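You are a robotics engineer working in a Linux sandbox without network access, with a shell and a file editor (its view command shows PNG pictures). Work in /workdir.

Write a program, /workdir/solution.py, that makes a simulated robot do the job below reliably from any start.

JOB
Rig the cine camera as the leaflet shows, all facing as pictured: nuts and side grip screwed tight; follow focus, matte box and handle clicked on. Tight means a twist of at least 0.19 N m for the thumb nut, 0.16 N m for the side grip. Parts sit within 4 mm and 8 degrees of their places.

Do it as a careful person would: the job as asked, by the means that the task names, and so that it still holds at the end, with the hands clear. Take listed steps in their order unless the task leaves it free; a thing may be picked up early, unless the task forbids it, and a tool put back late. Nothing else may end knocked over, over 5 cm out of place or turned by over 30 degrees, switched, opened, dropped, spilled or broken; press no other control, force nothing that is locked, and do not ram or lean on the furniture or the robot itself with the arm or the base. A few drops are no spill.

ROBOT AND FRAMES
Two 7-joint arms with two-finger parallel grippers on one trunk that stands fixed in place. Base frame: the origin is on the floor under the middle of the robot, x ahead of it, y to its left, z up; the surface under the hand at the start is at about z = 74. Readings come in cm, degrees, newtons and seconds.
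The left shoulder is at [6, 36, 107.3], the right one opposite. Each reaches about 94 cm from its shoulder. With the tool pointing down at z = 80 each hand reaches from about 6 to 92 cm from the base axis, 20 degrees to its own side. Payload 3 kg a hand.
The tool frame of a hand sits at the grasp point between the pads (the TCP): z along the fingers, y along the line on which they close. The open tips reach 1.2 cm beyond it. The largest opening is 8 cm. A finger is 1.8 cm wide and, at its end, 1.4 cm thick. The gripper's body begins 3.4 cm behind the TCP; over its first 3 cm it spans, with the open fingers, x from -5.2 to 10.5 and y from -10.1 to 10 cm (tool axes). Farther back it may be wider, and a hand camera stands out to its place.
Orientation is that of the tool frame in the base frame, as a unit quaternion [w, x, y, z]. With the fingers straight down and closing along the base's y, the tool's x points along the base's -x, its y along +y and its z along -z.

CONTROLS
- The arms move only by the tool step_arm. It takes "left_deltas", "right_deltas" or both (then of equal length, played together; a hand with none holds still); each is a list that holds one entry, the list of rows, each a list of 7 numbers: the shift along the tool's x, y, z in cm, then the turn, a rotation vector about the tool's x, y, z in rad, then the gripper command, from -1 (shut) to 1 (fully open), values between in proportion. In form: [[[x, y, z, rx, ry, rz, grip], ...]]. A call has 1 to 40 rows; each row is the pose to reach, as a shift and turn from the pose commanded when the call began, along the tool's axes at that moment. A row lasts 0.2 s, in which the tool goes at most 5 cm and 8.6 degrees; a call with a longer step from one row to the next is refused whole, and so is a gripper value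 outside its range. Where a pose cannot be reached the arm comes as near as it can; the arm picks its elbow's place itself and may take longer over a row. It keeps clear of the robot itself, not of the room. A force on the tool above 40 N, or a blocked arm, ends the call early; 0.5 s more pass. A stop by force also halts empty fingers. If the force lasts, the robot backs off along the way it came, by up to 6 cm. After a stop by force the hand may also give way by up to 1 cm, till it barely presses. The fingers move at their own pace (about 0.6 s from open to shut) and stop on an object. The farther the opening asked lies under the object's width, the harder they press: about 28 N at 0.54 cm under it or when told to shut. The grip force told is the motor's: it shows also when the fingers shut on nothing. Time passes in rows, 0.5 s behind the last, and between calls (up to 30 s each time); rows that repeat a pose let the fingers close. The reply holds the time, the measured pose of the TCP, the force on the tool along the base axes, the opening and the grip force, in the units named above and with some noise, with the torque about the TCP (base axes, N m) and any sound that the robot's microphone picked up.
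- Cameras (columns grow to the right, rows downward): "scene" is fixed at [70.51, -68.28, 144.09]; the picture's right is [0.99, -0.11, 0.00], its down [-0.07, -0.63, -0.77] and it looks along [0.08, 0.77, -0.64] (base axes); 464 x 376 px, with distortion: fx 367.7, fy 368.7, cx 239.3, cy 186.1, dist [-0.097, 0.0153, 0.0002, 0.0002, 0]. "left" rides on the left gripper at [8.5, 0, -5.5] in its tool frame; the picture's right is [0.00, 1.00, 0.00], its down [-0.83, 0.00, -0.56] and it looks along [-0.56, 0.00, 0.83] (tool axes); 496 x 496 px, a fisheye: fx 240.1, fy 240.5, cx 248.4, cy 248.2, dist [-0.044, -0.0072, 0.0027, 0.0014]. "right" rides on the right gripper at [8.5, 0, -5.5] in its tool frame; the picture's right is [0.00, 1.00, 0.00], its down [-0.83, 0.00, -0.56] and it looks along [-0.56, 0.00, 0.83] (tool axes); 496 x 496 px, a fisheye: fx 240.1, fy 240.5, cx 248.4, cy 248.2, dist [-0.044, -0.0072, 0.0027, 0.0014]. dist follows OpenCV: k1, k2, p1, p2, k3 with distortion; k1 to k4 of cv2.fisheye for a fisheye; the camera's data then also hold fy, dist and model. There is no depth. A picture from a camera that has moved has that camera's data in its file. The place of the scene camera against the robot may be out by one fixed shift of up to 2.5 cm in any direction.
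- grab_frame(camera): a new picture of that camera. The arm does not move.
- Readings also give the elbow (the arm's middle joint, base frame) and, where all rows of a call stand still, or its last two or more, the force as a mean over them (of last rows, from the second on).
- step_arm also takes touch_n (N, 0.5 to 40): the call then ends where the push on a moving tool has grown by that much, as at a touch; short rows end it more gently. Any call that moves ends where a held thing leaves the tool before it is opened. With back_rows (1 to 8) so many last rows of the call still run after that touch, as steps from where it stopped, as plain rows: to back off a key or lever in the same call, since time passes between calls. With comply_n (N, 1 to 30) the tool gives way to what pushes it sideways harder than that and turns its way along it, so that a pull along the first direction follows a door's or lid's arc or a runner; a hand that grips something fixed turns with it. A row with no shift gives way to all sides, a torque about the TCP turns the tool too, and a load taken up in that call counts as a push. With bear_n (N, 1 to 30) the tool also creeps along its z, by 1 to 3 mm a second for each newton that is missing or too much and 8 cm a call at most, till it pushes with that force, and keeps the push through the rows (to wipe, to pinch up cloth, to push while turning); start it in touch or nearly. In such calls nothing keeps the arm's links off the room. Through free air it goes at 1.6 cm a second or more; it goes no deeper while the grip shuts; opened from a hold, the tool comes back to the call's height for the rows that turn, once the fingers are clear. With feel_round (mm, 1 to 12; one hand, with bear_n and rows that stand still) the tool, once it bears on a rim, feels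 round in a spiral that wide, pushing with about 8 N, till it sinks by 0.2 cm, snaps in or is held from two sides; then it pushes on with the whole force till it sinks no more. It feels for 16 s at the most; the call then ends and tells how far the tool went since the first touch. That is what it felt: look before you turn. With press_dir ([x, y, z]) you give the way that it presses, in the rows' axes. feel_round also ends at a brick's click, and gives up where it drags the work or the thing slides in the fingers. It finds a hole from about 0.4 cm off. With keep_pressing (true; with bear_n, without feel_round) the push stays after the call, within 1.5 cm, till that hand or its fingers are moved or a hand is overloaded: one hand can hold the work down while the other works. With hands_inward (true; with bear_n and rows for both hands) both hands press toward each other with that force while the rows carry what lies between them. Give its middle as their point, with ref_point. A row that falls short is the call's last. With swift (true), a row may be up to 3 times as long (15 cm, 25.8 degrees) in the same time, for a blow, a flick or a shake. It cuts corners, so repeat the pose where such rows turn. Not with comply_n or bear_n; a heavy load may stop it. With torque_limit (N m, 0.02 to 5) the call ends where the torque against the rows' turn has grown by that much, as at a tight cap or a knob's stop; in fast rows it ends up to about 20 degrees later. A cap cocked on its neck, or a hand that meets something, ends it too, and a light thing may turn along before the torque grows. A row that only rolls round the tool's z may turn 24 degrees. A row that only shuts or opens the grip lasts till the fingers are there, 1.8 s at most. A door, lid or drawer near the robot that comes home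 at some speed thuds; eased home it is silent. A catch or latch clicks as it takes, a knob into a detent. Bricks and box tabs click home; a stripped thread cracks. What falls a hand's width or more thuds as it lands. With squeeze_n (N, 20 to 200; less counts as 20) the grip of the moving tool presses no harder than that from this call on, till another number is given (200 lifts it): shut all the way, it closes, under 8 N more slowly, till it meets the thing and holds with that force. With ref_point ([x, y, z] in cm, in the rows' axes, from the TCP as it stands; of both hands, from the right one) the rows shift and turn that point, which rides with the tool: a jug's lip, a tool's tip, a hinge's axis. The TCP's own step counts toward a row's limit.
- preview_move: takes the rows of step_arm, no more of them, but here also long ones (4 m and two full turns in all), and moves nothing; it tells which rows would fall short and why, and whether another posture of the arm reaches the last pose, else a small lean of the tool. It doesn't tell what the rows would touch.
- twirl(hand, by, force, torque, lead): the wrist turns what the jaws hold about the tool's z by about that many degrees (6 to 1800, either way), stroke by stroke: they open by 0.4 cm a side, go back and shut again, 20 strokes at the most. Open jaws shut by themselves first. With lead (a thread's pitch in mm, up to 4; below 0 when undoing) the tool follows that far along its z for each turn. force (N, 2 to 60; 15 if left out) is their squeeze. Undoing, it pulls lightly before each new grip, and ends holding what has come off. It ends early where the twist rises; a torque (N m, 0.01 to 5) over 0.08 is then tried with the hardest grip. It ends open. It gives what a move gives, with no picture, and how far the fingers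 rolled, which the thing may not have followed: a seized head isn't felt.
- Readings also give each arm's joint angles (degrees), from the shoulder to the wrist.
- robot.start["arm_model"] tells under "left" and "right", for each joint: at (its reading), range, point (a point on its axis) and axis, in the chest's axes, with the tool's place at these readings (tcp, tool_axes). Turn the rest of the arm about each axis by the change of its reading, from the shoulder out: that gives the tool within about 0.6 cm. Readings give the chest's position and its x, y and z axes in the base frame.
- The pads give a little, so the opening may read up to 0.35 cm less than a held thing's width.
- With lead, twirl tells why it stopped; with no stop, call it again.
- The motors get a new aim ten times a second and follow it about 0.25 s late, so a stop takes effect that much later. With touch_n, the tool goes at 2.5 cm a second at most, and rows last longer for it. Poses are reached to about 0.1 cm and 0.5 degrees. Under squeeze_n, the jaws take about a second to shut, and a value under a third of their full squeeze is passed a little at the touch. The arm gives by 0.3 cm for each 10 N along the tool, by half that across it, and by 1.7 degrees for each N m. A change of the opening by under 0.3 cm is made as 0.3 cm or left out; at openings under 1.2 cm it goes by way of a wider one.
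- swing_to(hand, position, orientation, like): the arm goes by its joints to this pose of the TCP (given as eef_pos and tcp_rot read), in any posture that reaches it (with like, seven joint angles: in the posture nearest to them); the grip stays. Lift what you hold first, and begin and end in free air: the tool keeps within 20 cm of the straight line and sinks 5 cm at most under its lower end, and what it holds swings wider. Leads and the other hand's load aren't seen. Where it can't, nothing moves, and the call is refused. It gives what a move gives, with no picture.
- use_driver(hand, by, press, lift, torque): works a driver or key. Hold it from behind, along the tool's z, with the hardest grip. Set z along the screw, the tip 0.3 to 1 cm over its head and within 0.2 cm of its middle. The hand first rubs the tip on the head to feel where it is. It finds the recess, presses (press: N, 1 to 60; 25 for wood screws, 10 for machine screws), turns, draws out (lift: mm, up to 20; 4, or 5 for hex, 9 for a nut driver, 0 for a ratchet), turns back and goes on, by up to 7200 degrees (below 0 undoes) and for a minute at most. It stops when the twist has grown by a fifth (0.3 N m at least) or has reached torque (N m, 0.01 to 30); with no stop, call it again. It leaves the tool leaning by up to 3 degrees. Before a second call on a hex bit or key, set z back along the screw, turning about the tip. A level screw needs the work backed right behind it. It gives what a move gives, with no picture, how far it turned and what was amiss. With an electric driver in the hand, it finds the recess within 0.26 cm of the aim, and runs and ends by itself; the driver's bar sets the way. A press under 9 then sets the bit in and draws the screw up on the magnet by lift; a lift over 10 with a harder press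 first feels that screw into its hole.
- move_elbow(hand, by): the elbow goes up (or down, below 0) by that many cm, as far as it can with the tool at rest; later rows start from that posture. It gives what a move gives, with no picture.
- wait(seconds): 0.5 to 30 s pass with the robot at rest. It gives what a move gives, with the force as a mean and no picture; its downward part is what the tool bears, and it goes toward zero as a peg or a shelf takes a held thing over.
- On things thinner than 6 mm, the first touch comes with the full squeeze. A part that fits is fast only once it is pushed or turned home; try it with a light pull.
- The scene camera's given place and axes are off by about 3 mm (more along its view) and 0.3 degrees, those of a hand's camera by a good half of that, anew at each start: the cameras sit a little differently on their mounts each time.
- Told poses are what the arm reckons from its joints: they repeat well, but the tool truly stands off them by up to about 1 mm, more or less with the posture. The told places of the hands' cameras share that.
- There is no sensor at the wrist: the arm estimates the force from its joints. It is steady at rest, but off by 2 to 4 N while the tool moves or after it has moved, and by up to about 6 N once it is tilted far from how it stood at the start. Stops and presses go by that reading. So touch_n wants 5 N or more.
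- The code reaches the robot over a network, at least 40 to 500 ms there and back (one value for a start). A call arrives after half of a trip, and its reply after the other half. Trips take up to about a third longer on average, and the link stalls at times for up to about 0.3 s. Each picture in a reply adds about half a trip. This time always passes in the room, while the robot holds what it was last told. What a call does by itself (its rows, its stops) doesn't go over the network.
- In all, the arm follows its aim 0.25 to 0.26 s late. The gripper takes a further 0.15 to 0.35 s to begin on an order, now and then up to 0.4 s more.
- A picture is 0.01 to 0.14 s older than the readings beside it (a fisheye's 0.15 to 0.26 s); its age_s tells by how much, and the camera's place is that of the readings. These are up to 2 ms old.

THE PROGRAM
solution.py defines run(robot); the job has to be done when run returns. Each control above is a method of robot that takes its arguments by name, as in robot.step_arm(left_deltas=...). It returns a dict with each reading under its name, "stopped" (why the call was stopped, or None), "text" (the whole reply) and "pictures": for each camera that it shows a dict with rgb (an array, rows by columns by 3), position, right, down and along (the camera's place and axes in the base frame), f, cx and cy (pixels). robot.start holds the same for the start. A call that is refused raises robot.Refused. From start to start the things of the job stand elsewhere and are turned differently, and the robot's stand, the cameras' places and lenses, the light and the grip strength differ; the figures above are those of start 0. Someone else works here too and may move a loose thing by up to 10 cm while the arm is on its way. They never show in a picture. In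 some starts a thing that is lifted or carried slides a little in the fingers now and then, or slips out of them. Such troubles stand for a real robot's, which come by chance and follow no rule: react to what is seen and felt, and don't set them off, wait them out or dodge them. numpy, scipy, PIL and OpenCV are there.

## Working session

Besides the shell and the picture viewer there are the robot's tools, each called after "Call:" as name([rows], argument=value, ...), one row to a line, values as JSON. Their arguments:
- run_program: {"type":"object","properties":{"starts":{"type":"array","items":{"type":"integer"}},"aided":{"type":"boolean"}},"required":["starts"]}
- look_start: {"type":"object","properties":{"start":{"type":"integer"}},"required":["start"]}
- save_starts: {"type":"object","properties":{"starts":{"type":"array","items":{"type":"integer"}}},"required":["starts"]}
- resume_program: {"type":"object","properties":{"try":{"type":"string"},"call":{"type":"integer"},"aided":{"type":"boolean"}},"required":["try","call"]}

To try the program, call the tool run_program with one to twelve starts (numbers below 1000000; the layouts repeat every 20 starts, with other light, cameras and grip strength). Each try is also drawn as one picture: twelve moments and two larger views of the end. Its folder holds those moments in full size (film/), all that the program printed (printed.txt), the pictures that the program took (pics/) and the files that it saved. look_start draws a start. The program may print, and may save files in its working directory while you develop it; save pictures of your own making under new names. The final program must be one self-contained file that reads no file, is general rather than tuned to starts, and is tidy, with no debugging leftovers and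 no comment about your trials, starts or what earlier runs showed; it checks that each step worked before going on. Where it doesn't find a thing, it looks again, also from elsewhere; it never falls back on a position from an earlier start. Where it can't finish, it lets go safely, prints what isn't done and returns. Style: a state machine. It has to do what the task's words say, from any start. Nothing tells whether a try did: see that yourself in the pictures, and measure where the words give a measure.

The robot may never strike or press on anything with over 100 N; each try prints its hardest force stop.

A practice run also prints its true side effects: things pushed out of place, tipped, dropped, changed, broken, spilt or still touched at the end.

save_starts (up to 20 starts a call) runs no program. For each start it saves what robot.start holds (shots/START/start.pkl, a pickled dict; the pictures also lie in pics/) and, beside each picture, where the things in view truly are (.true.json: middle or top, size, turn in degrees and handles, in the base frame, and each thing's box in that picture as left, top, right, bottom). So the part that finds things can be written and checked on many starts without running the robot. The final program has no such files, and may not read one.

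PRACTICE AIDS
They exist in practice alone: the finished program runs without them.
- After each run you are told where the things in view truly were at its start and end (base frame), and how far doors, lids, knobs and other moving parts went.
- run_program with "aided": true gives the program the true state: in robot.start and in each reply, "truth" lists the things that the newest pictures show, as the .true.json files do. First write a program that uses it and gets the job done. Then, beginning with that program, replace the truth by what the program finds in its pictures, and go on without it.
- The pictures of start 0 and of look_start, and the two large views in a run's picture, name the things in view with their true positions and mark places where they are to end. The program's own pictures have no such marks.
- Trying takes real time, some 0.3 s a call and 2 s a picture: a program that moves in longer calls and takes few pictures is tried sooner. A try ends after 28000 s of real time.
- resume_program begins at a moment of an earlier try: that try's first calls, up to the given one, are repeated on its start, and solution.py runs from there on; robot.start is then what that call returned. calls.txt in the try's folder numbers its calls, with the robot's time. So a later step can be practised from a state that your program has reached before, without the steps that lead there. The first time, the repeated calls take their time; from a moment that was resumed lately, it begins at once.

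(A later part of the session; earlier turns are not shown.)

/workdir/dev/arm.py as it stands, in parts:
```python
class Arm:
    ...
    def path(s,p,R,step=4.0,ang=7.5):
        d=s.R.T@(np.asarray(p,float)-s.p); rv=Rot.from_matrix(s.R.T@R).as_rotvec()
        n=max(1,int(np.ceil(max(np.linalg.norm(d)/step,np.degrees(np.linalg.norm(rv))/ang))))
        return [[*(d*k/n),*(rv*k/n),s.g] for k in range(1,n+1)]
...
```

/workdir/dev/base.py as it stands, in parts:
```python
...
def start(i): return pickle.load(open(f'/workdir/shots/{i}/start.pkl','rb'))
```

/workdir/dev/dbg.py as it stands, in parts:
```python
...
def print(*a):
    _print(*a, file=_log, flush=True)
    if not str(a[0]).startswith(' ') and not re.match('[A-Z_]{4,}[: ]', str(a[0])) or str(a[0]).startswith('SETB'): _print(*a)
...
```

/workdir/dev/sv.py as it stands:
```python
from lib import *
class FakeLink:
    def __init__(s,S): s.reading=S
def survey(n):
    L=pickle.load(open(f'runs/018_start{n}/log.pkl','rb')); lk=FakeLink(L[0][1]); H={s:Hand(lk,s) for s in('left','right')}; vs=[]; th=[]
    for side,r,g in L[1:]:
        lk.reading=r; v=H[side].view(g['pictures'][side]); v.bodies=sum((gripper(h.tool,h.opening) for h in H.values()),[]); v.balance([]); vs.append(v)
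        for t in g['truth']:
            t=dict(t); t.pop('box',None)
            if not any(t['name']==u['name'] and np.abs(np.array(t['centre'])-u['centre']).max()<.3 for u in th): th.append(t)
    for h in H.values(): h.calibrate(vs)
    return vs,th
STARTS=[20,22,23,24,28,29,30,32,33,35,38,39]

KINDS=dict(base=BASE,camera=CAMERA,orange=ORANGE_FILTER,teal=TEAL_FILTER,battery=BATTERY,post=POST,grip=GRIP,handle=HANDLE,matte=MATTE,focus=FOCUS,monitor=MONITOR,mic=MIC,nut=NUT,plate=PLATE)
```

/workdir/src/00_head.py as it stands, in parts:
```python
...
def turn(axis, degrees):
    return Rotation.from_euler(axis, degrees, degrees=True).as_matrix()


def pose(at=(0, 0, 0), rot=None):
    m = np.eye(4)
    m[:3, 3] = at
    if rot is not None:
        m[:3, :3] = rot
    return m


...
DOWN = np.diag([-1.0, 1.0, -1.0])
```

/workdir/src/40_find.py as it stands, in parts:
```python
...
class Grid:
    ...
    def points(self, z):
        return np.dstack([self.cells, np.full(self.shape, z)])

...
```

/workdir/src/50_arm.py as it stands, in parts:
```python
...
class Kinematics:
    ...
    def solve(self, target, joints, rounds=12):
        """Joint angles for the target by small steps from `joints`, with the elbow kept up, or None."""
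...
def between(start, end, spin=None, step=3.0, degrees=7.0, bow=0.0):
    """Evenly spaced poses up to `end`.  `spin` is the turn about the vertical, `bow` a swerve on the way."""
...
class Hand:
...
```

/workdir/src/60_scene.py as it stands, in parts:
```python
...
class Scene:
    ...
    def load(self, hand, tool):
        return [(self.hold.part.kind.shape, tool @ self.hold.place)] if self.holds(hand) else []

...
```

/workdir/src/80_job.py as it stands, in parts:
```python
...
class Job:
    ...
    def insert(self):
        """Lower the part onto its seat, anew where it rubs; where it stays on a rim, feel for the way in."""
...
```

```bash
cd /workdir && cat src/80_job.py
```

```text
# ---------------------------------------------------------------- the state machine

STATIONS = [[((50, 38), 0), ((68, 38), 0), ((68, 12), 0), ((50, 12), 0)],
            [((44, 54), 0), ((62, 52), 40), ((58, 28), -60), ((72, 24), 0), ((62, 2), 0), ((44, 4), -30)]]


class Job:
    """Each state is a method that does its step, checks it and returns the next state."""

    def __init__(self, robot):
        self.link = Link(robot)
        self.scene = Scene(self.link)
        self.planner = Planner(self.scene)
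        self.part, self.move = self.scene.base, None
        self.misses, self.lost = 0, False

    def run(self):
        state = self.survey
        while state:
            try:
                state = state()
            except Trouble as trouble:
                print(f"{self.part.name}: {trouble}")
                self.part.setbacks += 1
                if state == self.grasp:
                    self.part.blamed.append(self.move.pinch)
                self.lost = isinstance(trouble, Lost)
                state = self.recover if self.part.setbacks <= 8 else None
        self.finish()

    # Motions and checks that several states share.

    def go(self, hand, poses, **options):
        """Play the poses; a stop, a shortfall or a lost load is trouble."""
        reply = hand.play(poses, **options)
        self.check_hold()
        if reply["stopped"]:
            raise Lost(f"the {hand.side} hand was held up: {reply['stopped']}")
        if gap_between(hand.tool, poses[-1])[0] > 1.0:
            hand.trim()
            raise Lost(f"the {hand.side} hand fell short")

    def travel(self, hand, end):
        """Send the other hand home, and bring this one over everything to `end`."""
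        self.go_home(self.scene.other(hand))
        legs = (self.scene.holds(hand) or not hand.wound_up()) and self.planner.route(hand, end)
        if not legs:
            self.go_home(hand)
            legs = self.planner.route(hand, end)
        self.go_along(hand, legs)

    def go_home(self, hand):
        if hand.wound_up() or gap_between(hand.tool, hand.home)[0] > 3:
            legs = self.planner.route(hand, hand.home)
            if self.scene.holds(hand) or legs and not hand.wound_up():
                self.go_along(hand, legs)
            else:
                hand.swing_home()

    def go_along(self, hand, legs):
        if not legs:
            raise Trouble(f"the {hand.side} hand finds no way")
        across, down = legs
        if len(down) > 3:
            self.go(hand, across)
            self.go(hand, down, touch_n=12)
        else:
            self.go(hand, across + down)
        hand.trim()

    def look_from(self, hand, tool):
        """A view from that pose, or from as much higher as the rig asks."""
        scene = self.scene
        hanging = lowest(gripper(tool, 8) + scene.load(hand, tool))
        top = max((apply(place, shape.corners)[:, 2].max() for shape, place in scene.bodies()), default=0)
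        self.travel(hand, shifted(tool, max(0, top + 3 - hanging) * UP))
        return scene.look(hand)

    def look_round(self, spot):
        """Views of one spot from several sides."""
        hand = self.scene.hands[int(spot[1] < 0)]
        tools = [pose((*spot[:2], 99), turn("z", hand.sign * yaw) @ DOWN) @ pose((4, 0, 0)) for yaw in (70, -50, -150)]
        return [self.look_from(hand, tool) for tool in tools if hand.reaches(backed(tool, -STANDOFF))]

    def check_hold(self):
        """Where the held part has slipped, forget its place; should the fingers catch it again, put it down first."""
        hold = self.scene.hold
        if hold and not hold.firm():
            if hold.part is not self.scene.base:
                hold.part.place = hold.where()
                hold.hand.open_to(hold.hand.asked)
                if 0.3 < hold.hand.opening < 7.7:
                    self.lower()
                hold.part.lose()
            self.scene.hold = None
            raise Trouble("it slipped out of the fingers")

    def open_hand(self, opening):
        hold = self.scene.hold
        self.scene.put(hold.part, hold.where())
        self.scene.hold = None
        hold.hand.open_to(opening)

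    def close_hand(self):
        pinch, hand = self.move.pinch, self.move.hand
        opening = hand.asked
        hand.open_to(8 if pinch.inside else 0)
        if abs(hand.opening - pinch.width) > 0.5:
            hand.open_to(opening)
            raise Trouble("the fingers didn't close on it")

    def draw_back(self, hand):
        near, far = backed(hand.aim, 1.5), backed(hand.aim, STANDOFF)
        self.go(hand, between(hand.aim, near, 0, 0.75) + between(near, far, 0, 2) + [far])
        hand.trim()

    def let_go(self, opening):
        self.open_hand(opening)
        self.draw_back(self.move.hand)

    def lower(self):
        """Put what is held straight down on whatever is under it."""
        if self.scene.hold:
            hand = self.scene.hold.hand
            drop = lowest(self.scene.load(hand, hand.tool) + gripper(hand.tool, hand.opening)) - TABLE + 1
            hand.play(between(hand.aim, shifted(hand.aim, -drop * UP), 0, 0.25),
                      touch_n=22 if self.part is self.scene.base else 7)
            inside = self.move.pinch.inside
            self.let_go(hand.opening - 0.9 if inside else max(hand.opening + 0.6, self.move.parting))

    def divert(self):
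        """Make a free spot of the table the held part's goal."""
        move, kind = copy.copy(self.move), self.part.kind
        rest = np.argmax([place[2, :3] @ self.scene.hold.where()[2, :3] for place in kind.rests])
        if next(self.planner.placings(self.part, move, rest), None) is not None:
            self.move = move

    def offset(self):
        """Where the held part is, seen from its goal."""
        return (inverse(self.move.goal) @ self.scene.hold.where())[:3, 3]

    def seated(self):
        """Whether the held part is down on its seat, or on the start of its thread."""
        part = self.part
        x, y, z = self.offset()
        return np.hypot(x, y) < 0.7 and z < part.thread + min(0.5, 0.55 * (part.entry - part.thread))

    def sprung(self):
        """Whether the catch of the part, or of what it sits on, was heard to spring open."""
        return self.link.catch == "pop" and (self.part.clicks or self.part.host.clicks)

    def sink(self):
        """Lower the held part till it touches, slowly where it meets its host and where it comes to sit."""
        part, hand = self.part, self.move.hand
        heights = [self.offset()[2]]
        while heights[-1] > part.thread - 0.45:
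            heights.append(heights[-1] - (0.5 if part.thread + 0.9 < heights[-1] < part.entry - 0.3 else 0.15))
        hand.play([shifted(hand.aim, (height - heights[0]) * self.move.goal[:3, 2]) for height in heights], touch_n=7)

    def over_goal(self, height):
        return self.scene.hold.tool_for(self.move.goal @ pose((0, 0, height)))

    # The states.

    def survey(self):
        """Look over the whole table, from other stations after a miss, and find all things."""
        scene, part, views = self.scene, self.part, []
        for hand in scene.hands:
            for (x, y), yaw in STATIONS[self.misses % len(STATIONS)]:
                views.append(self.look_from(hand, pose((x, hand.sign * y, 103), turn("z", hand.sign * yaw) @ DOWN)))
        if part.place is None and part.last is not None:
            views += self.look_round(part.spot(part.last))
        if scene.ground is None:
            for hand in scene.hands:
                hand.calibrate(views)
        self.misses += 1
        scene.take_stock(views, part)
        if part.place is None:
            raise Trouble("it isn't to be seen")
        self.misses -= 1
        if scene.hold:
            return self.bring
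        scene.check_rig(views)
        return None if all(part.mounted for part in scene.parts) else self.choose

    def choose(self):
        """Go on with the leaflet's next part; after the last one, look the rig over."""
        part = self.part = next((part for part in self.scene.parts if not part.mounted), self.part)
        if part.mounted or part.place is None:
            return self.survey
        if part.fastened and part.sits(part.place):
            part.place, part.mounted = part.seat_near(part.place), True
            return self.choose
        return self.plan

    def plan(self):
        part, planner = self.part, self.planner
        if part is self.scene.base:
            goal = planner.base_goal() if part.setbacks < 5 else None
            self.move = None if goal is None else planner.base_move(goal)
            if self.move is None:
                part.mounted = True
                return self.choose
        else:
            self.move = planner.mounting(part, part.place) or planner.parking(part)
            if self.move is None:
                self.part, self.move = planner.clearing(part)
            if self.move is None:
                part.doubt()
                raise Trouble("no hand can take it as it lies")
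        return self.approach

    def approach(self):
        """Stand the open hand off the part and make sure of its place; less will do where it was found twice."""
        part, move, hand = self.part, self.move, self.move.hand
        planned = part.place
        hand.open_to(move.opening)
        self.travel(hand, backed(planned @ move.grip, STANDOFF))
        if not self.scene.refit_loose(part, [self.scene.look(hand)], 0.16 if part.suspect(planned) else 0.25):
            if part is not self.scene.base:
                part.doubt()
            raise Trouble("it is no longer where it was seen")
        part.place = min((part.place @ twin for twin in part.kind.twins()),
                         key=lambda place: gap_between(place, planned)[1])
        distance, angle = gap_between(planned, part.place)
        return self.plan if distance > 1.2 or angle > 20 else self.grasp

    def grasp(self):
        part, move, hand = self.part, self.move, self.move.hand
        tool = part.place @ move.grip
        self.go(hand, between(hand.aim, backed(tool, STANDOFF - 1)))
        near = backed(tool, 1)
        hand.play(between(hand.aim, near, 0, 0.5) + between(near, tool, 0, 0.25) + [tool], touch_n=7)
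        if gap_between(hand.tool, tool)[0] > 0.4:
            raise Trouble("the fingers met something on the way to it")
        self.close_hand()
        self.scene.hold = Hold(hand, part)
        if move.path:
            return self.shift_base
        if not self.sprung():
            self.link.catch = None
        if move.mounts and (part.clicks or part.winding or self.sprung()) and self.seated():
            return self.fasten
        part.fastened, part.wound = False, 0
        self.go(hand, between(hand.aim, shifted(hand.aim, 2.4 * UP), 0, 0.5), touch_n=20)
        return self.bring

    def shift_base(self):
        """Carry the base just over the trays' rims, or drag it, and see where it has come to stand."""
        move, hand, hold = self.move, self.move.hand, self.scene.hold
        lift = 2.3 * UP * move.pinch.inside
        self.go(hand, between(hand.aim, shifted(hand.aim, lift), 0, 0.4)
                + [shifted(hold.tool_for(place), lift) for place in move.path])
        self.go(hand, between(hand.aim, hold.tool_for(move.goal), 0, 0.4) + [hold.tool_for(move.goal)])
        self.let_go(move.parting)
        if not self.scene.refit_rig([self.scene.look(hand)], 0.8):
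            raise Trouble("it isn't where it was set down")
        return self.choose

    def bring(self):
        return self.align if self.move.mounts else self.set_down

    def set_down(self):
        """Put the part on a free spot of the table, to take it anew."""
        scene, move, hand = self.scene, self.move, self.move.hand
        self.travel(hand, shifted(scene.hold.tool_for(move.goal), 5 * UP))
        scene.refit_held([scene.look(hand)])
        tool = scene.hold.tool_for(move.goal)
        self.go(hand, between(hand.aim, shifted(tool, 1.5 * UP), None, 1.0))
        hand.play(between(hand.aim, shifted(tool, -0.6 * UP), 0, 0.15), touch_n=6)
        self.check_hold()
        self.let_go(move.parting)
        self.part.place = self.part.kind.tidied(self.part.place)
        if not scene.refit_loose(self.part, [scene.look(hand)]):
            raise Trouble("it didn't stay where it was set down")
        self.part.parkings += 1
        if self.part.parkings > 4:
            raise Trouble("it still can't be mounted from where it lies")
        return self.choose

    def align(self):
        """Hover over the seat and look, till the part hangs right above it."""
        scene, part, move, hand = self.scene, self.part, self.move, self.move.hand
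        views = []
        for attempt in range(5):
            move.goal = part.seat_near(move.goal)
            hover = self.over_goal(part.entry + (0.6 if attempt else 3.5))
            if attempt:
                self.go(hand, between(hand.aim, hover, None, 0.5) + [hover], touch_n=8)
                hand.trim()
            else:
                self.travel(hand, hover)
            views = views[-1:] + [scene.look(hand)]
            if not scene.refit_rig(views, 0.15 if attempt else 0.4):
                raise Lost("the rig is no longer where it was seen")
            if part.host is not scene.base:
                fit = scene.fit(part.host, part.host.place, views, (0.08, 0.08, 0.05, 0.4, 0.4, 0.8))
                part.host.place = fit.place if fit.merit > FAINT else part.host.place
            scene.refit_held(views)
            move.goal = part.seat_near(move.goal)
            distance, angle = gap_between(hand.tool, self.over_goal(part.entry + 0.6))
            if attempt and distance < 0.4 and angle < 2.5:
                return self.insert
        raise Trouble("it doesn't come to hang over its seat")

    def insert(self):
        """Lower the part onto its seat, anew where it rubs; where it stays on a rim, feel for the way in."""
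        part, hand = self.part, self.move.hand
        hand.settle(self.over_goal(part.entry + 0.35))
        for attempt in range(7):
            if attempt < 2 or self.offset()[2] < part.entry - 0.6:
                self.sink()
            elif attempt == 2:
                down = -hand.aim[:3, :3].T @ self.move.goal[:3, 2]
                hand.play([hand.aim] * 2, feel_round=4, bear_n=12, press_dir=down.tolist())
            self.check_hold()
            if self.seated() and (attempt or self.offset()[2] < part.thread + 0.28):
                return self.fasten
        raise Trouble("it doesn't go onto its seat")

    def fasten(self):
        """Screw or click the part on; a catch under it that has sprung open is pushed home too."""
        if self.part.winding:
            return self.screw
        return self.click if self.part.clicks or self.sprung() else self.release

    def click(self):
        """Push the part home till its catch is heard, or holds against a light pull."""
        hand = self.move.hand
        rest = hand.tool
        for depth in (1.15, 1.6):
            if self.link.catch != "snap":
                hand.play(between(hand.aim, shifted(rest, -depth * UP), 0, 0.15), touch_n=30)
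                hand.play(between(hand.aim, shifted(rest, -0.1 * UP), 0, 0.5))
                self.check_hold()
        if self.part.clicks and self.link.catch != "snap":
            rest = hand.tool
            if not hand.play(between(hand.aim, shifted(rest, 0.8 * UP), 0, 0.1), touch_n=9)["stopped"]:
                raise Trouble("it didn't click")
            hand.settle(rest)
            self.link.catch = "snap"
        return self.release

    def screw(self):
        """Turn the part down its thread stroke by stroke, then on in short strokes till two in a row find it tight."""
        part, move, hand = self.part, self.move, self.move.hand
        wide = move.pinch.width + 0.9
        self.open_hand(wide)
        tool = pose(apply(move.goal, move.pinch.centre) - 0.15 * UP, turn("z", heading(hand.tool) + 180) @ DOWN)
        axis, half = self.planner.stroke(hand, part, tool, wide)
        tight = 0
        while tight < 2:
            if part.wound > part.winding + 540:
                part.wound = part.winding
                raise Trouble("it doesn't come tight")
            sweep = np.clip(part.winding - part.wound, 45, 2 * half)
            hand.roll(axis, -half, 22)
            self.close_hand()
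            if part.wound >= part.winding:
                stopped = hand.roll(axis, 18 - half, 3, torque_limit=part.torque + 0.04)["stopped"]
                tight = tight + 1 if stopped else 0
            hand.roll(backed(axis, -part.thread * sweep / part.winding), sweep - half, 16 if sweep > 45 else 7)
            hand.open_to(wide)
            part.wound += sweep
        return self.release

    def release(self):
        """Let go, and see that the part sits at its seat."""
        scene, part, hand = self.scene, self.part, self.move.hand
        if scene.hold:
            self.open_hand(self.move.parting)
        part.place, part.fastened = self.move.goal, True
        self.draw_back(hand)
        if self.sprung():
            part.fastened = False
            raise Trouble("a catch has sprung open")
        views = [scene.look(hand)]
        scene.refit_rig(views, 0.2)
        fit = scene.at_seat(part, views)
        if fit.merit < FAINT or not part.sits(fit.place):
            part.lose()
            raise Trouble("it isn't seen at its seat")
        part.place, part.mounted = part.seat_near(part.place), True
        return self.choose

    def recover(self):
        """After trouble: get the hand clear, then try again with what it holds, or see anew where everything is."""
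        scene, part, hold = self.scene, self.part, self.scene.hold
        hand = self.move.hand if self.move else None
        if hold and part is scene.base:
            self.lower()
        elif hold:
            if hand.play(between(hand.aim, shifted(hand.aim, 2.5 * UP), 0, 0.25), touch_n=12)["stopped"]:
                self.check_hold()
                self.lower()
        elif hand and hand.aim[2, 3] < 100 and hand.arm.follow([backed(hand.aim, 4)], hand.joints):
            hand.play(between(hand.aim, backed(hand.aim, 4), 0, 0.8))
        if not scene.hold:
            return self.survey
        hold.tries += 1
        if hold.tries > 2 and part.kind.stands(0):
            self.divert()
        return self.survey if self.lost or hold.tries == 2 else self.bring

    def finish(self):
        """Put down what is held, take both hands clear and tell what is left to do."""
        steps = [self.divert, self.set_down] if self.scene.hold and self.part is not self.scene.base else []
        steps += [self.lower] + [functools.partial(self.go_home, hand) for hand in self.scene.hands]
        for step in steps:
            try:
                step()
            except Trouble as trouble:
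                print(trouble)
        left = [part.name for part in self.scene.parts[1:] if not part.mounted]
        print("Not done: " + ", ".join(left) if left else "The camera is rigged.")


def run(robot):
    Job(robot).run()
```

```bash
cd /workdir && cat src/25_kinds.py && cat src/00_head.py
```

```text
class Pinch:
    """Where the fingers close on a part: along `axis`, on `width` cm round `centre`.

    An inside pinch enters a hollow with the fingers closer together and then spreads them.
    One that doesn't `mount` only serves to move the part about on the table.
    """

    def __init__(self, axis, centre, width, inside=False, mounts=True, price=0):
        self.axis, self.centre, self.width = np.eye(3)["xyz".index(axis)], np.array(centre, float), width
        self.inside, self.mounts, self.price = inside, mounts, price
        self.nearly_shut = width - 0.4 if inside else width + 0.3
        self.openings = [width - 0.9] if inside else [min(8.0, width + more) for more in (2.0, 1.2, 0.55)]

    def shallowness(self, tool):
        return np.linalg.norm(tool[:3, 3] - self.centre)

    def tools(self, first=0, back=0.0):
        """The hand's poses all round the closing line from a first angle on, in the part's frame."""
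        ahead = np.array([1.0, 0, 0]) if self.axis[2] else -UP
        for side, angle in itertools.product(BOTH, range(first - 180, 180, 15)):
            z = Rotation.from_rotvec(self.axis * np.radians(angle)).apply(ahead)
            yield backed(pose(self.centre, np.c_[np.cross(side * self.axis, z), side * self.axis, z]), back)


class Kind:
    """A sort of part.  `fold` counts the turns about its z that leave it the same (0: any).

    `perch` is the height of the rails on which it may lie.
    """

    def __init__(self, solids, pinches, fold=1, perch=0.0):
        self.shape, self.pinches, self.fold, self.perch = Shape(solids), pinches, fold, perch
        self.mass = np.average([solid.corners.mean(0) for solid in solids], 0,
                               [ConvexHull(solid.corners).volume for solid in solids])
        self.rests = [self.tidied(rest) for rest in self.find_rests()]
        self.grips = [(pinch, twin @ tool) for pinch in pinches for tool in pinch.tools()
                      for twin in self.twins()[:1 if fold else 6]]
        self.patterns = {}

    def spare_pinches(self):
        """Pinches wherever two faces of the part lie opposite, dearer the farther from its weight."""
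        for k in range(0 if self.fold else 1, 3):
            axis, across = np.eye(3)[k], np.arange(3) != k
            cells = Grid(self.shape.low[across] - 0.1, self.shape.high[across], 0.2).cells
            points = np.insert(cells, k, 0, axis=-1).reshape(-1, 3)
            back, front = (1e4 - cast([(self.shape, np.eye(4))], eye, unit(points - eye))[0].reshape(cells.shape[:2])
                           for eye in (-1e4 * axis, 1e4 * axis))
            flat = (back + front > 0.5) & (back + front < 7.6)
            for face in (back, front):
                flat &= face > maximum_filter(face, 7) - 0.06
            patch = uniform_filter(1.0 * flat, 7, mode="constant")
            price = 1.5 * np.linalg.norm(cells - self.mass[across], axis=-1) + 10 * (1 - patch)
            price[~flat | (patch < 0.15)] = np.inf
            while price.min() < np.inf:
                at = np.unravel_index(price.argmin(), price.shape)
                centre = np.insert(cells[at], k, (front[at] - back[at]) / 2)
                yield Pinch("xyz"[k], centre, front[at] + back[at], mounts=False, price=3 + price[at])
                price[np.linalg.norm(cells - cells[at], axis=-1) < 0.6 + 0.1 * self.shape.radius] = np.inf

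    def all_grips(self):
        """The grips and the spare ones, as far as the hand has room for them round the part."""
        spare = [(pinch, tool) for pinch in self.spare_pinches() for tool in [*pinch.tools(), *pinch.tools(7, 0.7)]]
        return [(pinch, tool) for pinch, tool in self.grips + spare if self.admits(pinch, tool)]

    def admits(self, pinch, tool):
        """Whether nothing but the pads meets the part as the fingers close."""
        return clearance(gripper(tool, pinch.nearly_shut), [(self.shape, np.eye(4))], 0.01) >= 0

    def bites(self, pinch, tool):
        """Whether the pads, drawn back as they are, still get hold of the part inside their rims."""
        across, along = np.linspace(-0.7, 0.7, 6), np.linspace(-0.25, 0.95, 6)
        pads = (itertools.product(across, [side * (pinch.width / 2 - 0.08)], along) for side in BOTH)
        return pinch.shallowness(tool) < 0.9 or pinch.shallowness(tool) < 2.2 and not pinch.inside \
            and all(self.shape.distance(apply(tool, list(pad)), 0.01) < 0 for pad in pads)

    def laid(self, down):
        """The pose in which the part touches a level top with the given side down."""
        rot = Rotation.align_vectors([-UP], [down])[0].as_matrix()
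        span = self.shape.corners @ rot.T
        return pose(-np.r_[(span.min(0) + span.max(0))[:2] / 2, span[:, 2].min()], rot)

    def find_rests(self):
        """The poses in which the part lies steadily on a level top, the upright one first."""
        hull = ConvexHull(self.shape.corners)
        depths = -hull.equations @ np.r_[self.mass, 1]
        downs = [-UP]
        for k in np.argsort(depths):
            down = hull.equations[k, :3]
            steady = depths[k] <= depths[hull.equations[:, :3] @ down > 0.97].min() + 1e-6
            inside = (hull.equations @ np.r_[self.mass + (depths[k] - 1e-3) * down, 1] < 0).all()
            if steady and inside and not any(self.alike(down, other, 23) for other in downs):
                downs.append(down)
        return [self.laid(down) for down in downs]

    def tumbles(self):
        """The rests, and poses all round in which the part might lean on other things."""
        downs = [-rest[2, :3] for rest in self.rests]
        for down in unit(np.random.default_rng(0).normal(size=(600, 3))):
            if not any(self.alike(down, other, 17) for other in downs):
                downs.append(down)
        return [self.laid(down) for down in downs]

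    def alike(self, one, other, degrees):
        """Whether two directions in the part's frame are the same to it, within that angle."""
        if not self.fold:
            return abs(np.arccos(np.clip(one[2], -1, 1)) - np.arccos(np.clip(other[2], -1, 1))) < np.radians(degrees)
        return max(one @ other, one * (-1, -1, 1) @ other if self.fold == 2 else 0) > np.cos(np.radians(degrees))

    def twins(self):
        """The turns that leave the part the same."""
        return [pose(rot=turn("z", angle)) for angle in range(0, 360, 360 // (self.fold or 12))]

    def lookalikes(self, place):
        """Half turns of a part that might pass for it: back to front, or right way up."""
        if place[2, 2] < -0.8:
            return [place @ pose(self.mass, turn(axis, 180)) @ pose(-self.mass) for axis in "xy"[:1 + (self.fold == 1)]]
        centre = self.shape.centre
        return [place @ pose(centre, turn("z", 180)) @ pose(-centre)] if self.fold == 1 and place[2, 2] > 0.9 else []

    def stands(self, rest, degrees=8):
        """Whether the part comes back to that rest when it is rocked by this angle."""
        place = self.rests[rest]
        corners = apply(place, self.shape.corners) - apply(place, self.mass)
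        rocked = [turn("z", bearing) @ turn("x", degrees) @ UP for bearing in range(0, 360, 30)]
        return (corners @ np.transpose(rocked)).min(0).max() < corners[:, 2].min()

    def straightened(self, place):
        rot = turn("z", heading(place) if self.fold else 0)
        return pose(apply(place, self.shape.centre) - rot @ self.shape.centre, rot)

    def tidied(self, place):
        """The pose with a round part's y laid level, and a part that nearly stands stood straight."""
        if tilt(place) < 2 + 11 / self.shape.radius and not self.perch:
            return self.straightened(place)
        if self.fold or tilt(place) > 170:
            return place
        return place @ pose(rot=turn("z", np.degrees(np.arctan2(place[2, 1], place[2, 0]))))


def aside(axis, centre, width):
    return Pinch(axis, centre, width, mounts=False)


BASE = Kind(rod_base(), [Pinch("x", (2.45, 0, 5.25), 5.25, inside=True), aside("y", (10.6, 0, 5.4), 6.28)]
            + [aside("y", (-9.77, side * 3, 2.7), 1.46) for side in BOTH])
del BASE.rests[1:]
FOCUS = Kind(follow_focus(), [Pinch("x", (0, 0, 2.0), 1.76), aside("y", (0, -5.13, 3.9), 5.2)])
GRIP = Kind(side_grip(), [Pinch("y", (0, 0, 7.3), 3.0)], fold=0)
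POST = Kind(cage_post(), [Pinch("y", (0, 0, 6.3), 1.56)], fold=0)
del POST.rests[2:]
CAMERA = Kind(cine_camera(), [Pinch("y", (-1.5, 0, 5.8), 5.5), Pinch("y", (-1.5, 0, 6.7), 5.5, price=8)])
MATTE = Kind(matte_box(), [Pinch("y", (0.88, 0, 10.3), 3.9, inside=True),
                           Pinch("y", (1.1, 0, 10.6), 3.9, inside=True, price=8)])
TEAL_FILTER, ORANGE_FILTER = (Kind(filter_frame(paint), [Pinch("y", (0, 0, 9.6), 2.55)], fold=2)
                              for paint in (TEAL, ORANGE))
PLATE = Kind(top_plate(), [Pinch("x", (0, 0, 1.25), 6.98), Pinch("x", (2.1, 0, 2.08), 1.0, price=8)], perch=0.9)
NUT = Kind(thumb_nut(), [Pinch("y", (0, 0, 1.85), 2.5), aside("y", (0, 0, 0.9), 2.5)], fold=0)
MIC = Kind(microphone(), [Pinch("y", (0.15, 0, 2.8), 2.18)])
BATTERY = Kind(battery(), [Pinch("y", (0, 0, 6.0), 5.36), Pinch("x", (0, 0, 6.0), 3.76)], fold=2)
HANDLE = Kind(top_handle(), [Pinch("y", (0, 0, 4.0), 2.1), Pinch("y", (0, 0, 4.8), 2.1, price=5),
                             Pinch("x", (0, 0, 6.29), 1.0, price=10)])
MONITOR = Kind(field_monitor(), [Pinch("x", (0, 0, 6.0), 1.56)])
"""Rig the cine camera as the leaflet shows.

Every part is a small 3-D model.  The models are fitted to the edges in the hand
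cameras' pictures, on the table and in the fingers, and a state machine takes
the parts through the leaflet's steps.  Lengths are cm; a pose is a 4x4 matrix.
"""
import contextlib
import copy
import functools
import itertools
import re

import cv2
import numpy as np
from scipy.ndimage import binary_fill_holes, distance_transform_edt, maximum_filter, uniform_filter
from scipy.spatial import ConvexHull
from scipy.spatial.transform import Rotation


# ---------------------------------------------------------------- geometry

def unit(v):
    v = np.asarray(v, float)
    return v / (np.linalg.norm(v, axis=-1, keepdims=True) + 1e-12)


def turn(axis, degrees):
    return Rotation.from_euler(axis, degrees, degrees=True).as_matrix()


def pose(at=(0, 0, 0), rot=None):
    m = np.eye(4)
    m[:3, 3] = at
    if rot is not None:
        m[:3, :3] = rot
    return m


def inverse(m):
    return pose(-m[:3, :3].T @ m[:3, 3], m[:3, :3].T)


def apply(m, points):
    return np.asarray(points, float) @ m[:3, :3].T + m[:3, 3]


def shifted(m, by):
    return pose(m[:3, 3] + by, m[:3, :3])


def nudged(m, twist):
    """The pose shifted by twist[:3] and turned about its origin by twist[3:]."""
    return pose(m[:3, 3] + twist[:3], Rotation.from_rotvec(twist[3:]).as_matrix() @ m[:3, :3])


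def twist_between(a, b):
    """The twist that nudges pose a into pose b."""
    return np.r_[b[:3, 3] - a[:3, 3], Rotation.from_matrix(b[:3, :3] @ a[:3, :3].T).as_rotvec()]


def gap_between(a, b):
    """Distance (cm) and angle (degrees) between two poses."""
    twist = twist_between(a, b)
    return np.linalg.norm(twist[:3]), np.degrees(np.linalg.norm(twist[3:]))


def heading(m):
    return np.degrees(np.arctan2(m[1, 0], m[0, 0]))


def tilt(m):
    return np.degrees(np.arccos(np.clip(m[2, 2], -1, 1)))


def lean(tool):
    """Degrees between a hand's fingers and straight down."""
    return 180 - tilt(tool)


def backed(tool, by):
    return tool @ pose((0, 0, -by))


def wrap(degrees):
    return (degrees + 180) % 360 - 180


TABLE = 74.0
UP = np.array([0.0, 0.0, 1.0])
DOWN = np.diag([-1.0, 1.0, -1.0])
```

```bash
cd /workdir && cat src/60_scene.py; export OMP_NUM_THREADS=1 OPENBLAS_NUM_THREADS=1; python3 /tmp/h.py
```

```text
# ---------------------------------------------------------------- the leaflet and the scene

class Part:
    """One thing of the job.

    `seat` is its place in the frame of its `host`.  `entry` is the height over the seat at which it
    first meets the host, and `bearing` the side of the rig from which the hand's camera should watch.
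    A screwed part slides on down to `thread` over its seat, is turned home by `winding` degrees,
    and is tight at `torque`.
    """

    def __init__(self, name, kind, host=None, seat=(0, 0, 0), entry=0, bearing=0, clicks=False, winding=0, torque=0):
        self.name, self.kind, self.host, self.seat = name, kind, host, pose(seat)
        self.entry, self.bearing, self.clicks, self.winding, self.torque = entry, bearing, clicks, winding, torque
        self.thread = 0.6 if winding else 0.0
        self.leeway = 1 if winding else 47 if kind.fold == 2 else 17
        self.place = self.last = None
        self.fastened = self.mounted = False
        self.wound = self.setbacks = self.parkings = 0
        self.doubted, self.blamed = [], []

    @property
    def body(self):
        return self.kind.shape, self.place

    def spot(self, place=None):
        """The part's middle, at its place or at another."""
        return apply(self.place if place is None else place, self.kind.shape.centre)

    def lose(self):
        """Forget the part's place, so that it is searched for anew."""
        self.last, self.place = self.place, None

    def doubt(self):
        """Lose the part, and think less of finding it at the same place again."""
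        self.doubted = self.doubted[-2:] + [self.spot()]
        self.lose()

    def suspect(self, place):
        return any(np.linalg.norm(self.spot(place) - other) < 2 for other in self.doubted)

    def credit(self, fit):
        """A fit's merit, weighed with how likely the part is to lie so."""
        way = 10 if self.last is None else np.linalg.norm((self.spot(fit.place) - self.spot(self.last))[:2])
        return fit.merit * np.interp(tilt(fit.place), (3, 6, 24, 26), (1, 0.95, 0.95, 0.87)) \
            * (0.6 if self.suspect(fit.place) else 1.2 if way < 0.6 else 0.75 if way > 25 else 1)

    def passes(self, fit, need):
        return max(fit.merit, self.credit(fit)) > need

    def seats(self):
        return [self.host.place @ self.seat @ twin for twin in self.kind.twins()]

    def seat_near(self, place):
        return min(self.seats(), key=lambda seat: gap_between(seat, place)[1])

    def sits(self, place):
        """Whether the part is at its seat when it is at that place."""
        seat, top = self.seat_near(place), self.kind.pinches[0].centre
        angle = gap_between(seat, place)[1] if self.kind.fold else tilt(inverse(seat) @ place)
        return np.linalg.norm(apply(seat, top) - apply(place, top)) < 0.35 and angle < 5


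def leaflet():
    """The base, then the parts in the order of the leaflet's steps."""
    base = Part("rod base", BASE)
    matte = Part("matte box", MATTE, base, (-10.65, 0, 1.95), 1.4, 180, clicks=True)
    plate = Part("top plate", PLATE, base, (2.73, 0, 11.17), 1.9, -90)
    handle = Part("top handle", HANDLE, plate, (2.1, 0, 0.77), 0.95, 0, clicks=True)
    return [base,
            Part("follow focus", FOCUS, base, (-4.73, 0, 1.98), 1.4, 90, clicks=True),
            Part("side grip", GRIP, base, (10.96, -7.5, 0.98), 1.22, -90, winding=1440, torque=0.16),
            *(Part("cage post", POST, base, (4.83, side * 4.2, 3.97), 9.1, side * 90) for side in BOTH),
            Part("cine camera", CAMERA, base, (2.43, 0, 3.97), 0.55, 180),
            matte,
            Part("teal filter", TEAL_FILTER, matte, (1.78, 0, 2.63), 7.97, 180),
            Part("orange filter", ORANGE_FILTER, matte, (-0.01, 0, 2.63), 7.97, 180),
            plate,
            *(Part("thumb nut", NUT, base, (4.83, side * 4.2, 11.94), 1.1, side * 90, winding=2190, torque=0.19)
              for side in BOTH),
            Part("microphone", MIC, plate, (-2.2, 4.0, 0.77), 0.95, 0),
            Part("battery", BATTERY, base, (10.62, 0, 3.97), 1.4, -90),
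            handle,
            Part("field monitor", MONITOR, handle, (0, 0, 4.98), 0.95, -90)]


class Hold:
    """A part in a hand: `place` is its pose in the tool frame, `width` the opening on it.

    `play` is how far it may be off about the closing line, where its weight has a lever.
    """

    def __init__(self, hand, part):
        self.hand, self.part, self.width, self.tries = hand, part, hand.opening, 0
        self.place = inverse(hand.tool) @ part.place
        lever = np.cross(hand.tool[:3, 1], UP) @ (apply(part.place, part.kind.mass) - hand.tool[:3, 3])
        self.play = min(3, 0.8 + abs(lever) + tilt(part.place))

    def firm(self):
        return abs(self.hand.opening - self.width) < 0.6 and "left the tool" not in self.hand.link.reading["text"]

    def tool_for(self, place):
        return place @ inverse(self.place)

    def where(self):
        return self.hand.tool @ self.place


class Scene:
    """What is known of the table, and the looks that keep it up to date."""

    def __init__(self, link):
        self.hands = [Hand(link, side) for side in ("left", "right")]
        self.parts = leaflet()
        self.base = self.parts[0]
        self.ground = self.hold = None

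    def other(self, hand):
        return self.hands[hand is self.hands[0]]

    def rig(self):
        return [self.base] + [part for part in self.parts[1:] if part.mounted]

    def bodies(self, *skipped):
        """The things whose places are known, without the one that is held."""
        return [part.body for part in self.parts
                if part.place is not None and part not in skipped and not (self.hold and self.hold.part is part)]

    def holds(self, hand):
        return self.hold is not None and self.hold.hand is hand

    def load(self, hand, tool):
        return [(self.hold.part.kind.shape, tool @ self.hold.place)] if self.holds(hand) else []

    def look(self, hand):
        view = hand.look()
        view.hands = [body for each in self.hands for body in gripper(each.tool, each.opening)]
        view.bodies = view.hands + [body for each in self.hands for body in self.load(each, each.tool)]
        view.balance(self.bodies(), self.ground)
        return view

    def fit(self, part, guess, views, spread):
        others = self.bodies(part)
        return Fit(part.kind.shape, guess, views, np.array(spread), others).judge(views, others)

    def put(self, part, place):
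        """Note where a part is; the base takes the mounted parts along."""
        if part is self.base:
            for other in self.rig()[1:]:
                other.place = place @ inverse(part.place) @ other.place
        part.place = place

    def refit_rig(self, views, spread):
        """Fit the base with all that is on it; returns whether it is there."""
        rig, back = self.rig(), inverse(self.base.place)
        shape = Shape([solid.moved(back @ part.place) for part in rig for solid in part.kind.shape.solids])
        level = pose((*self.base.place[:2, 3], TABLE), turn("z", heading(self.base.place)))
        others = self.bodies(*rig)
        fit = Fit(shape, level, views, np.array([spread, spread, 0.08, 0.15, 0.15, 4 * spread]), others)
        if fit.judge(views, others).merit > FAINT:
            self.put(self.base, fit.place)
        return fit.merit > FAINT

    def fit_loose(self, part, place, views):
        """The fit of a loose part near that place; one that seemed to lean a little may well stand straight."""
        low = place[2, 3] < TABLE + 0.9 and not part.kind.perch
        leaning = None if low and tilt(place) < 0.01 else self.fit(part, place, views, (0.4, 0.4, 0.2, 3, 3, 3))
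        if not low or tilt(place) > 20:
            return leaning
        place = part.kind.straightened(place)
        place[2, 3] = self.ground.level(place[:3, 3])
        standing = self.fit(part, place, views, (0.4, 0.4, 0.12, 0.5, 0.5, 3))
        return leaning if leaning and leaning.merit > 1.1 * standing.merit else standing

    def refit_loose(self, part, views, need=0.25):
        """Fit a loose part near its known place; returns whether it is there."""
        if part is self.base:
            return self.refit_rig(views, 0.5)
        fit = self.fit_loose(part, part.place, views)
        if fit.merit > need:
            part.place = part.kind.tidied(fit.place)
        return fit.merit > need

    def refit_held(self, views):
        """Fit the held part in the tool frame: as it was gripped, unless it has plainly slid."""
        hold, seen = self.hold, []
        for view in views:
            view = copy.copy(view)
            view.bodies = view.hands + self.bodies()
            seen.append(view.moved(inverse(view.tool)))
        pivot = inverse(hold.place)[:3, 3]
        shape = hold.part.kind.shape.about(pivot)
        rot, down = hold.place[:3, :3], -hold.hand.tool[2, :3]
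        stayed = Fit(shape, pose(rot=rot), seen, np.array([0.05, 0.08, 0.04, 0.5, hold.play, 1.2]))
        slid = max((Fit(shape, pose(way * down, rot), seen[-1:], np.array([0.4, 0.1, 0.4, 1.5, 7, 2]))
                    for way in ((0,) if stayed.score > SURE else (0, 1, 2, 3))), key=lambda fit: fit.score)
        fit = slid if slid.score > 1.25 * stayed.score + 0.03 else stayed
        if fit.score > FAINT:
            hold.place = fit.place @ pose(-pivot)

    def at_seat(self, part, views):
        """The fit of a part that should be at its seat."""
        return self.fit(part, part.seats()[0], views, (0.15, 0.15, 0.15, 1.5, 1.5, 1.5))

    def take_stock(self, views, wanted):
        """Bring all places up to date from views of the whole table; the wanted part is sought hardest."""
        if self.ground is None:
            rough = Ground(views, [])
            for view in views:
                view.balance([], rough)
        ground = self.ground or Ground(views, [])
        if self.base.place is not None and not self.refit_rig(views, 0.5) and not self.find_rig(views):
            raise Lost("the rod base isn't to be seen")
        loose = [part for part in self.parts if not part.mounted and not (self.hold and self.hold.part is part)]
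        for part in loose:
            if part.place is not None and part is not self.base:
                near = nearest_views(views, part.spot())
                if near and not self.refit_loose(part, near, CLEAR):
                    part.lose()
        missing = sorted((part for part in loose if part.place is None), key=lambda part: SEARCH_ORDER.index(part.kind))
        search = missing and Search(views, ground, self.bodies())
        for need in (CLEAR, LIKELY):
            for part in missing:
                fit = part.place is None and self.seek(part, search, part is wanted)
                if fit and part.passes(fit, need):
                    part.place = part.kind.tidied(fit.place)
        if self.ground is None or not self.base.mounted:
            self.ground = Ground(views, self.bodies())

    def candidates(self, part, search, hard):
        """Lists of fits for a part, from its likelier ways to lie to the less likely ones."""
        kind, others = part.kind, self.bodies(part)
        if part.last is not None:
            near = nearest_views(search.views, part.spot(part.last))
            if near and clearance([(kind.shape, part.last)], others, 0) > -0.3:
                yield [self.fit_loose(part, part.last, near)]
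            if hard and part.host.mounted:
                yield [self.at_seat(part, search.views)]
        yield search.fits(kind, [shifted(kind.rests[0], lift * UP) for lift in {0, kind.perch}], others)
        yield search.fits(kind, kind.rests[1:], others)
        if hard and part.last is not None:
            yield Rummage(search.views, self.ground, others, part.spot(part.last)).fits(kind, kind.tumbles(), others)

    def seek(self, part, search, hard):
        """The most credible fit of a part, or None."""
        fits = []
        for more in self.candidates(part, search, hard):
            fits += [fit for fit in more if part.passes(fit, LIKELY)]
            if max(map(part.credit, fits), default=0) > SURE:
                break
        return max(fits, key=part.credit, default=None)

    def find_rig(self, views):
        rig, back = self.rig(), inverse(self.base.place)
        kind = Kind([solid.moved(back @ part.place) for part in rig for solid in part.kind.shape.solids], [])
        fits = Search(views, self.ground, []).fits(kind, kind.rests[:1], self.bodies(*rig))
        fit = max(fits, key=lambda fit: fit.merit, default=None)
        if fit and fit.merit > FAINT:
            self.put(self.base, kind.tidied(fit.place))
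            return self.refit_rig(views, 0.3)
        return False

    def check_rig(self, views):
        """Take a part off the list of mounted ones where it is plainly somewhere else."""
        for part in self.rig()[1:]:
            near = nearest_views(views, part.spot())
            fit = near and self.at_seat(part, near)
            if fit and (fit.merit < FAINT or not part.sits(fit.place)):
                part.last = part.place
                fit = self.seek(part, Search(views, self.ground, self.bodies(part)), True)
                if fit and part.credit(fit) > SURE and not part.sits(fit.place):
                    part.place, part.mounted = part.kind.tidied(fit.place), False


SEARCH_ORDER = [BASE, ORANGE_FILTER, TEAL_FILTER, BATTERY, CAMERA, POST, GRIP, HANDLE, MATTE, FOCUS, NUT, PLATE, MIC,
                MONITOR]
-2 ('right', 0, 0, 4.1, 4.1)
-1 ('right', 0, 15, 4.1, 4.1)
0 None
1 None
2 None
3 None
[(0, np.False_, np.False_), (90, np.True_, np.True_), (90, np.True_, np.True_), (172, np.True_, np.True_), (28, np.True_, np.True_), (83, np.True_, np.True_), (90, np.False_, np.False_)] [[4], [5], [1, 2, 3]]
[ 83.37627401 -15.97604056  74.23662644] -87.77642619501933
0 lean 45 [ 0.03 -0.71 -0.71] head -88 strain 9 admits False open None room -0.1 reach False
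0 lean 30 [ 0.02 -0.5  -0.87] head -88 strain 9 admits True open 4.1 room 0.1 reach False
0 lean 15 [ 0.01 -0.26 -0.97] head -88 strain 9 admits True open None room -0.1 reach False
0 lean 0 [ 0.  0. -1.] head -88 strain 9 admits True open None room -0.3 reach False
0 lean 15 [-0.01  0.26 -0.97] head -88 strain 9 admits True open None room -0.8 reach False
0 lean 30 [-0.02  0.5  -0.87] head -88 strain 9 admits True open None room -1.5 reach True
0 lean 45 [-0.03  0.71 -0.71] head -88 strain 9 admits True open None room -2.5 reach False
0 lean 45 [ 0.03 -0.71 -0.71] head 92 strain 11 admits True open None room -0.1 reach False
0 lean 30 [ 0.02 -0.5  -0.87] head 92 strain 11 admits True open 4.1 room 0.1 reach False
0 lean 15 [ 0.01 -0.26 -0.97] head 92 strain 11 admits True open None room -0.1 reach False
0 lean 0 [ 0.  0. -1.] head 92 strain 11 admits True open None room -0.3 reach False
0 lean 15 [-0.01  0.26 -0.97] head 92 strain 11 admits True open None room -0.8 reach False
0 lean 30 [-0.02  0.5  -0.87] head 92 strain 11 admits True open None room -1.5 reach True
0 lean 45 [-0.03  0.71 -0.71] head 92 strain 11 admits True open None room -2.5 reach False
1 lean 45 [ 0.03 -0.71 -0.71] head -88 strain 9 admits False open None room 0.7 reach False
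1 lean 30 [ 0.02 -0.5  -0.87] head -88 strain 9 admits True open 4.1 room 0.9 reach False
1 lean 15 [ 0.01 -0.26 -0.97] head -88 strain 9 admits True open 4.1 room 0.7 reach False
1 lean 0 [ 0.  0. -1.] head -88 strain 9 admits True open 4.1 room 0.5 reach False
1 lean 15 [-0.01  0.26 -0.97] head -88 strain 9 admits True open None room -0.0 reach False
1 lean 30 [-0.02  0.5  -0.87] head -88 strain 9 admits True open None room -0.7 reach True
1 lean 45 [-0.03  0.71 -0.71] head -88 strain 9 admits True open None room -1.7 reach False
1 lean 45 [ 0.03 -0.71 -0.71] head 92 strain 11 admits True open 4.1 room 0.7 reach False
1 lean 30 [ 0.02 -0.5  -0.87] head 92 strain 11 admits True open 4.1 room 0.9 reach False
1 lean 15 [ 0.01 -0.26 -0.97] head 92 strain 11 admits True open 4.1 room 0.7 reach False
1 lean 0 [ 0.  0. -1.] head 92 strain 11 admits True open 4.1 room 0.5 reach False
1 lean 15 [-0.01  0.26 -0.97] head 92 strain 11 admits True open None room -0.0 reach False
1 lean 30 [-0.02  0.5  -0.87] head 92 strain 11 admits True open None room -0.7 reach True
1 lean 45 [-0.03  0.71 -0.71] head 92 strain 11 admits True open None room -1.7 reach False
2 lean 45 [-0.71 -0.03 -0.71] head -178 strain 9 admits False open None room -4.5 reach False
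2 lean 30 [-0.5  -0.02 -0.87] head -178 strain 9 admits False open None room 4.9 reach False
2 lean 15 [-0.26 -0.01 -0.97] head -178 strain 9 admits False open None room 7.3 reach False
2 lean 0 [ 0.  0. -1.] head -178 strain 9 admits True open 3.0 room inf reach False
2 lean 15 [ 0.26  0.01 -0.97] head -178 strain 9 admits False open None room inf reach True
2 lean 30 [ 0.5   0.02 -0.87] head -178 strain 9 admits False open None room inf reach True
2 lean 45 [ 0.71  0.03 -0.71] head -178 strain 9 admits False open None room inf reach True
2 lean 45 [-0.71 -0.03 -0.71] head 2 strain 10 admits False open None room -11.2 reach False
2 lean 30 [-0.5  -0.02 -0.87] head 2 strain 10 admits False open None room -5.4 reach False
2 lean 15 [-0.26 -0.01 -0.97] head 2 strain 10 admits False open None room -1.5 reach False
2 lean 0 [ 0.  0. -1.] head 2 strain 10 admits True open 3.0 room 3.8 reach False
2 lean 15 [ 0.26  0.01 -0.97] head 2 strain 10 admits False open None room 9.4 reach True
2 lean 30 [ 0.5   0.02 -0.87] head 2 strain 10 admits False open None room 14.8 reach True
2 lean 45 [ 0.71  0.03 -0.71] head 2 strain 10 admits False open None room inf reach True
[ 0.   0.   0.   0.   0.   0.7  1.9  3.1  5.4  6.6  9.  10.2 12.6 13.8
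 14.9 17.1]
```

```bash
cd /workdir && cat > /tmp/k.py <<'EOF'
import sys; sys.path.insert(0,'/workdir/dev')
from sv import *
S=pickle.load(open('shots/210/start.pkl','rb')); lk=FakeLink(S); h=Hand(lk,'right')
print(np.degrees(h.arm.limits).round(0).tolist(), h.arm.points.round(1).tolist(), h.shoulder)
for x in (80,83.4,86,88,90):
  for yaw in (-88,92,-178):
    out=[]
    for z in (104,98,92,86,79):
        T=pose((x,-16,z),turn('z',yaw+180)@DOWN)
        j=h.home_joints; ok=True
        for p in between(h.home,T,None,5,15):
            j2=h.arm.solve(p,j,30)
            if j2 is None: ok=False;break
            j=j2
        out.append('%5.0f/%3.0f'%(np.degrees(j[3]),np.degrees(np.minimum(j-h.arm.limits[:,0],h.arm.limits[:,1]-j).min())) if ok else '   none  ')
    print(x,yaw,out)
EOF
python3 /tmp/k.py
```

```text
[[-164.0, 164.0], [-99.0, 99.0], [-164.0, 164.0], [6.0, 174.0], [-164.0, 164.0], [-33.0, 179.0], [-209.0, 119.0]] [[6.0, -36.0, 107.3], [6.0, -36.0, 107.3], [2.5, -36.2, 138.7], [10.6, -35.2, 139.6], [48.3, -30.5, 129.6], [48.3, -30.5, 129.6], [57.0, -29.4, 118.9]] [  6. -36.]
80 -88 ['   54/ 48', '   61/ 52', '   65/ 49', '   66/ 44', '   64/ 37']
80 92 ['   54/ 16', '   61/ 16', '   65/ 16', '   66/ 16', '   64/ 16']
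80 -178 ['   54/ 48', '   61/ 52', '   65/ 49', '   66/ 45', '   64/ 38']
83.4 -88 ['   none  ', '   28/ 22', '   42/ 36', '   44/ 33', '   39/ 24']
83.4 92 ['   none  ', '   28/ 17', '   42/ 17', '   44/ 17', '   39/ 17']
83.4 -178 ['   none  ', '   28/ 22', '   42/ 36', '   44/ 33', '   39/ 24']
86 -88 ['   none  ', '   none  ', '   none  ', '   none  ', '   none  ']
86 92 ['   none  ', '   none  ', '   none  ', '   none  ', '   none  ']
86 -178 ['   none  ', '   none  ', '   none  ', '   none  ', '   none  ']
88 -88 ['   none  ', '   none  ', '   none  ', '   none  ', '   none  ']
88 92 ['   none  ', '   none  ', '   none  ', '   none  ', '   none  ']
88 -178 ['   none  ', '   none  ', '   none  ', '   none  ', '   none  ']
90 -88 ['   none  ', '   none  ', '   none  ', '   none  ', '   none  ']
90 92 ['   none  ', '   none  ', '   none  ', '   none  ', '   none  ']
90 -178 ['   none  ', '   none  ', '   none  ', '   none  ', '   none  ']
```

```bash
cd /workdir && cat > /tmp/far.py <<'EOF'
import json,glob,numpy as np,collections
import os
rows=[]
for s in list(range(20,40))+list(range(200,280)):
    fs=glob.glob(f'shots/{s}/**/*.true.json',recursive=True)
    seen={}
    for f in fs:
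        d=json.load(open(f))
        things=d if isinstance(d,list) else d.get('things',d)
        for t in things:
            p=t.get('middle') or t.get('top')
            if p: seen[t['name']+str(round(p[0]))]=(t['name'],p)
    for n,p in seen.values():
        r=min(np.hypot(p[0]-6,p[1]-36),np.hypot(p[0]-6,p[1]+36))
        if r>76 and 'tray' not in n and 'leaf' not in n: rows.append((round(r,1),s,n,p))
for r in sorted(rows,reverse=True)[:40]: print(r)
EOF
ls shots/210 shots/210/pics; head -c 600 shots/210/pics/*scene*.true.json; python3 /tmp/far.py
```

```text
shots/210:
pics
start.pkl

shots/210/pics:
000_left.json
000_left.png
000_left.true.json
000_right.json
000_right.png
000_right.true.json
000_scene.json
000_scene.png
000_scene.true.json
{"time_s": 0.0, "things": [{"name": "rod base", "centre": [72.9, 8.8, 80.5], "size": [26.5, 14.5, 13.1], "yaw": 94.0, "tilt": 0, "foot_top_z": [74.0, 87.1], "box": [177, 167, 231, 242]}, {"name": "cine camera", "centre": [79.8, 35.9, 77.9], "size": [13.4, 5.6, 7.0], "yaw": -85.0, "tilt": 0, "foot_top_z": [74.4, 81.4], "box": [154, 247, 182, 311]}, {"name": "orange filter frame", "centre": [63.7, 42.8, 79.6], "size": [0.6, 7.6, 10.4], "yaw": -85.0, "tilt": 0, "foot_top_z": [74.4, 84.8], "box": [221, 286, 257, 313]}, {"name": "teal filter frame", "centre": [63.3, 47.2, 79.6], "size": [0.6, 7.6, 
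```

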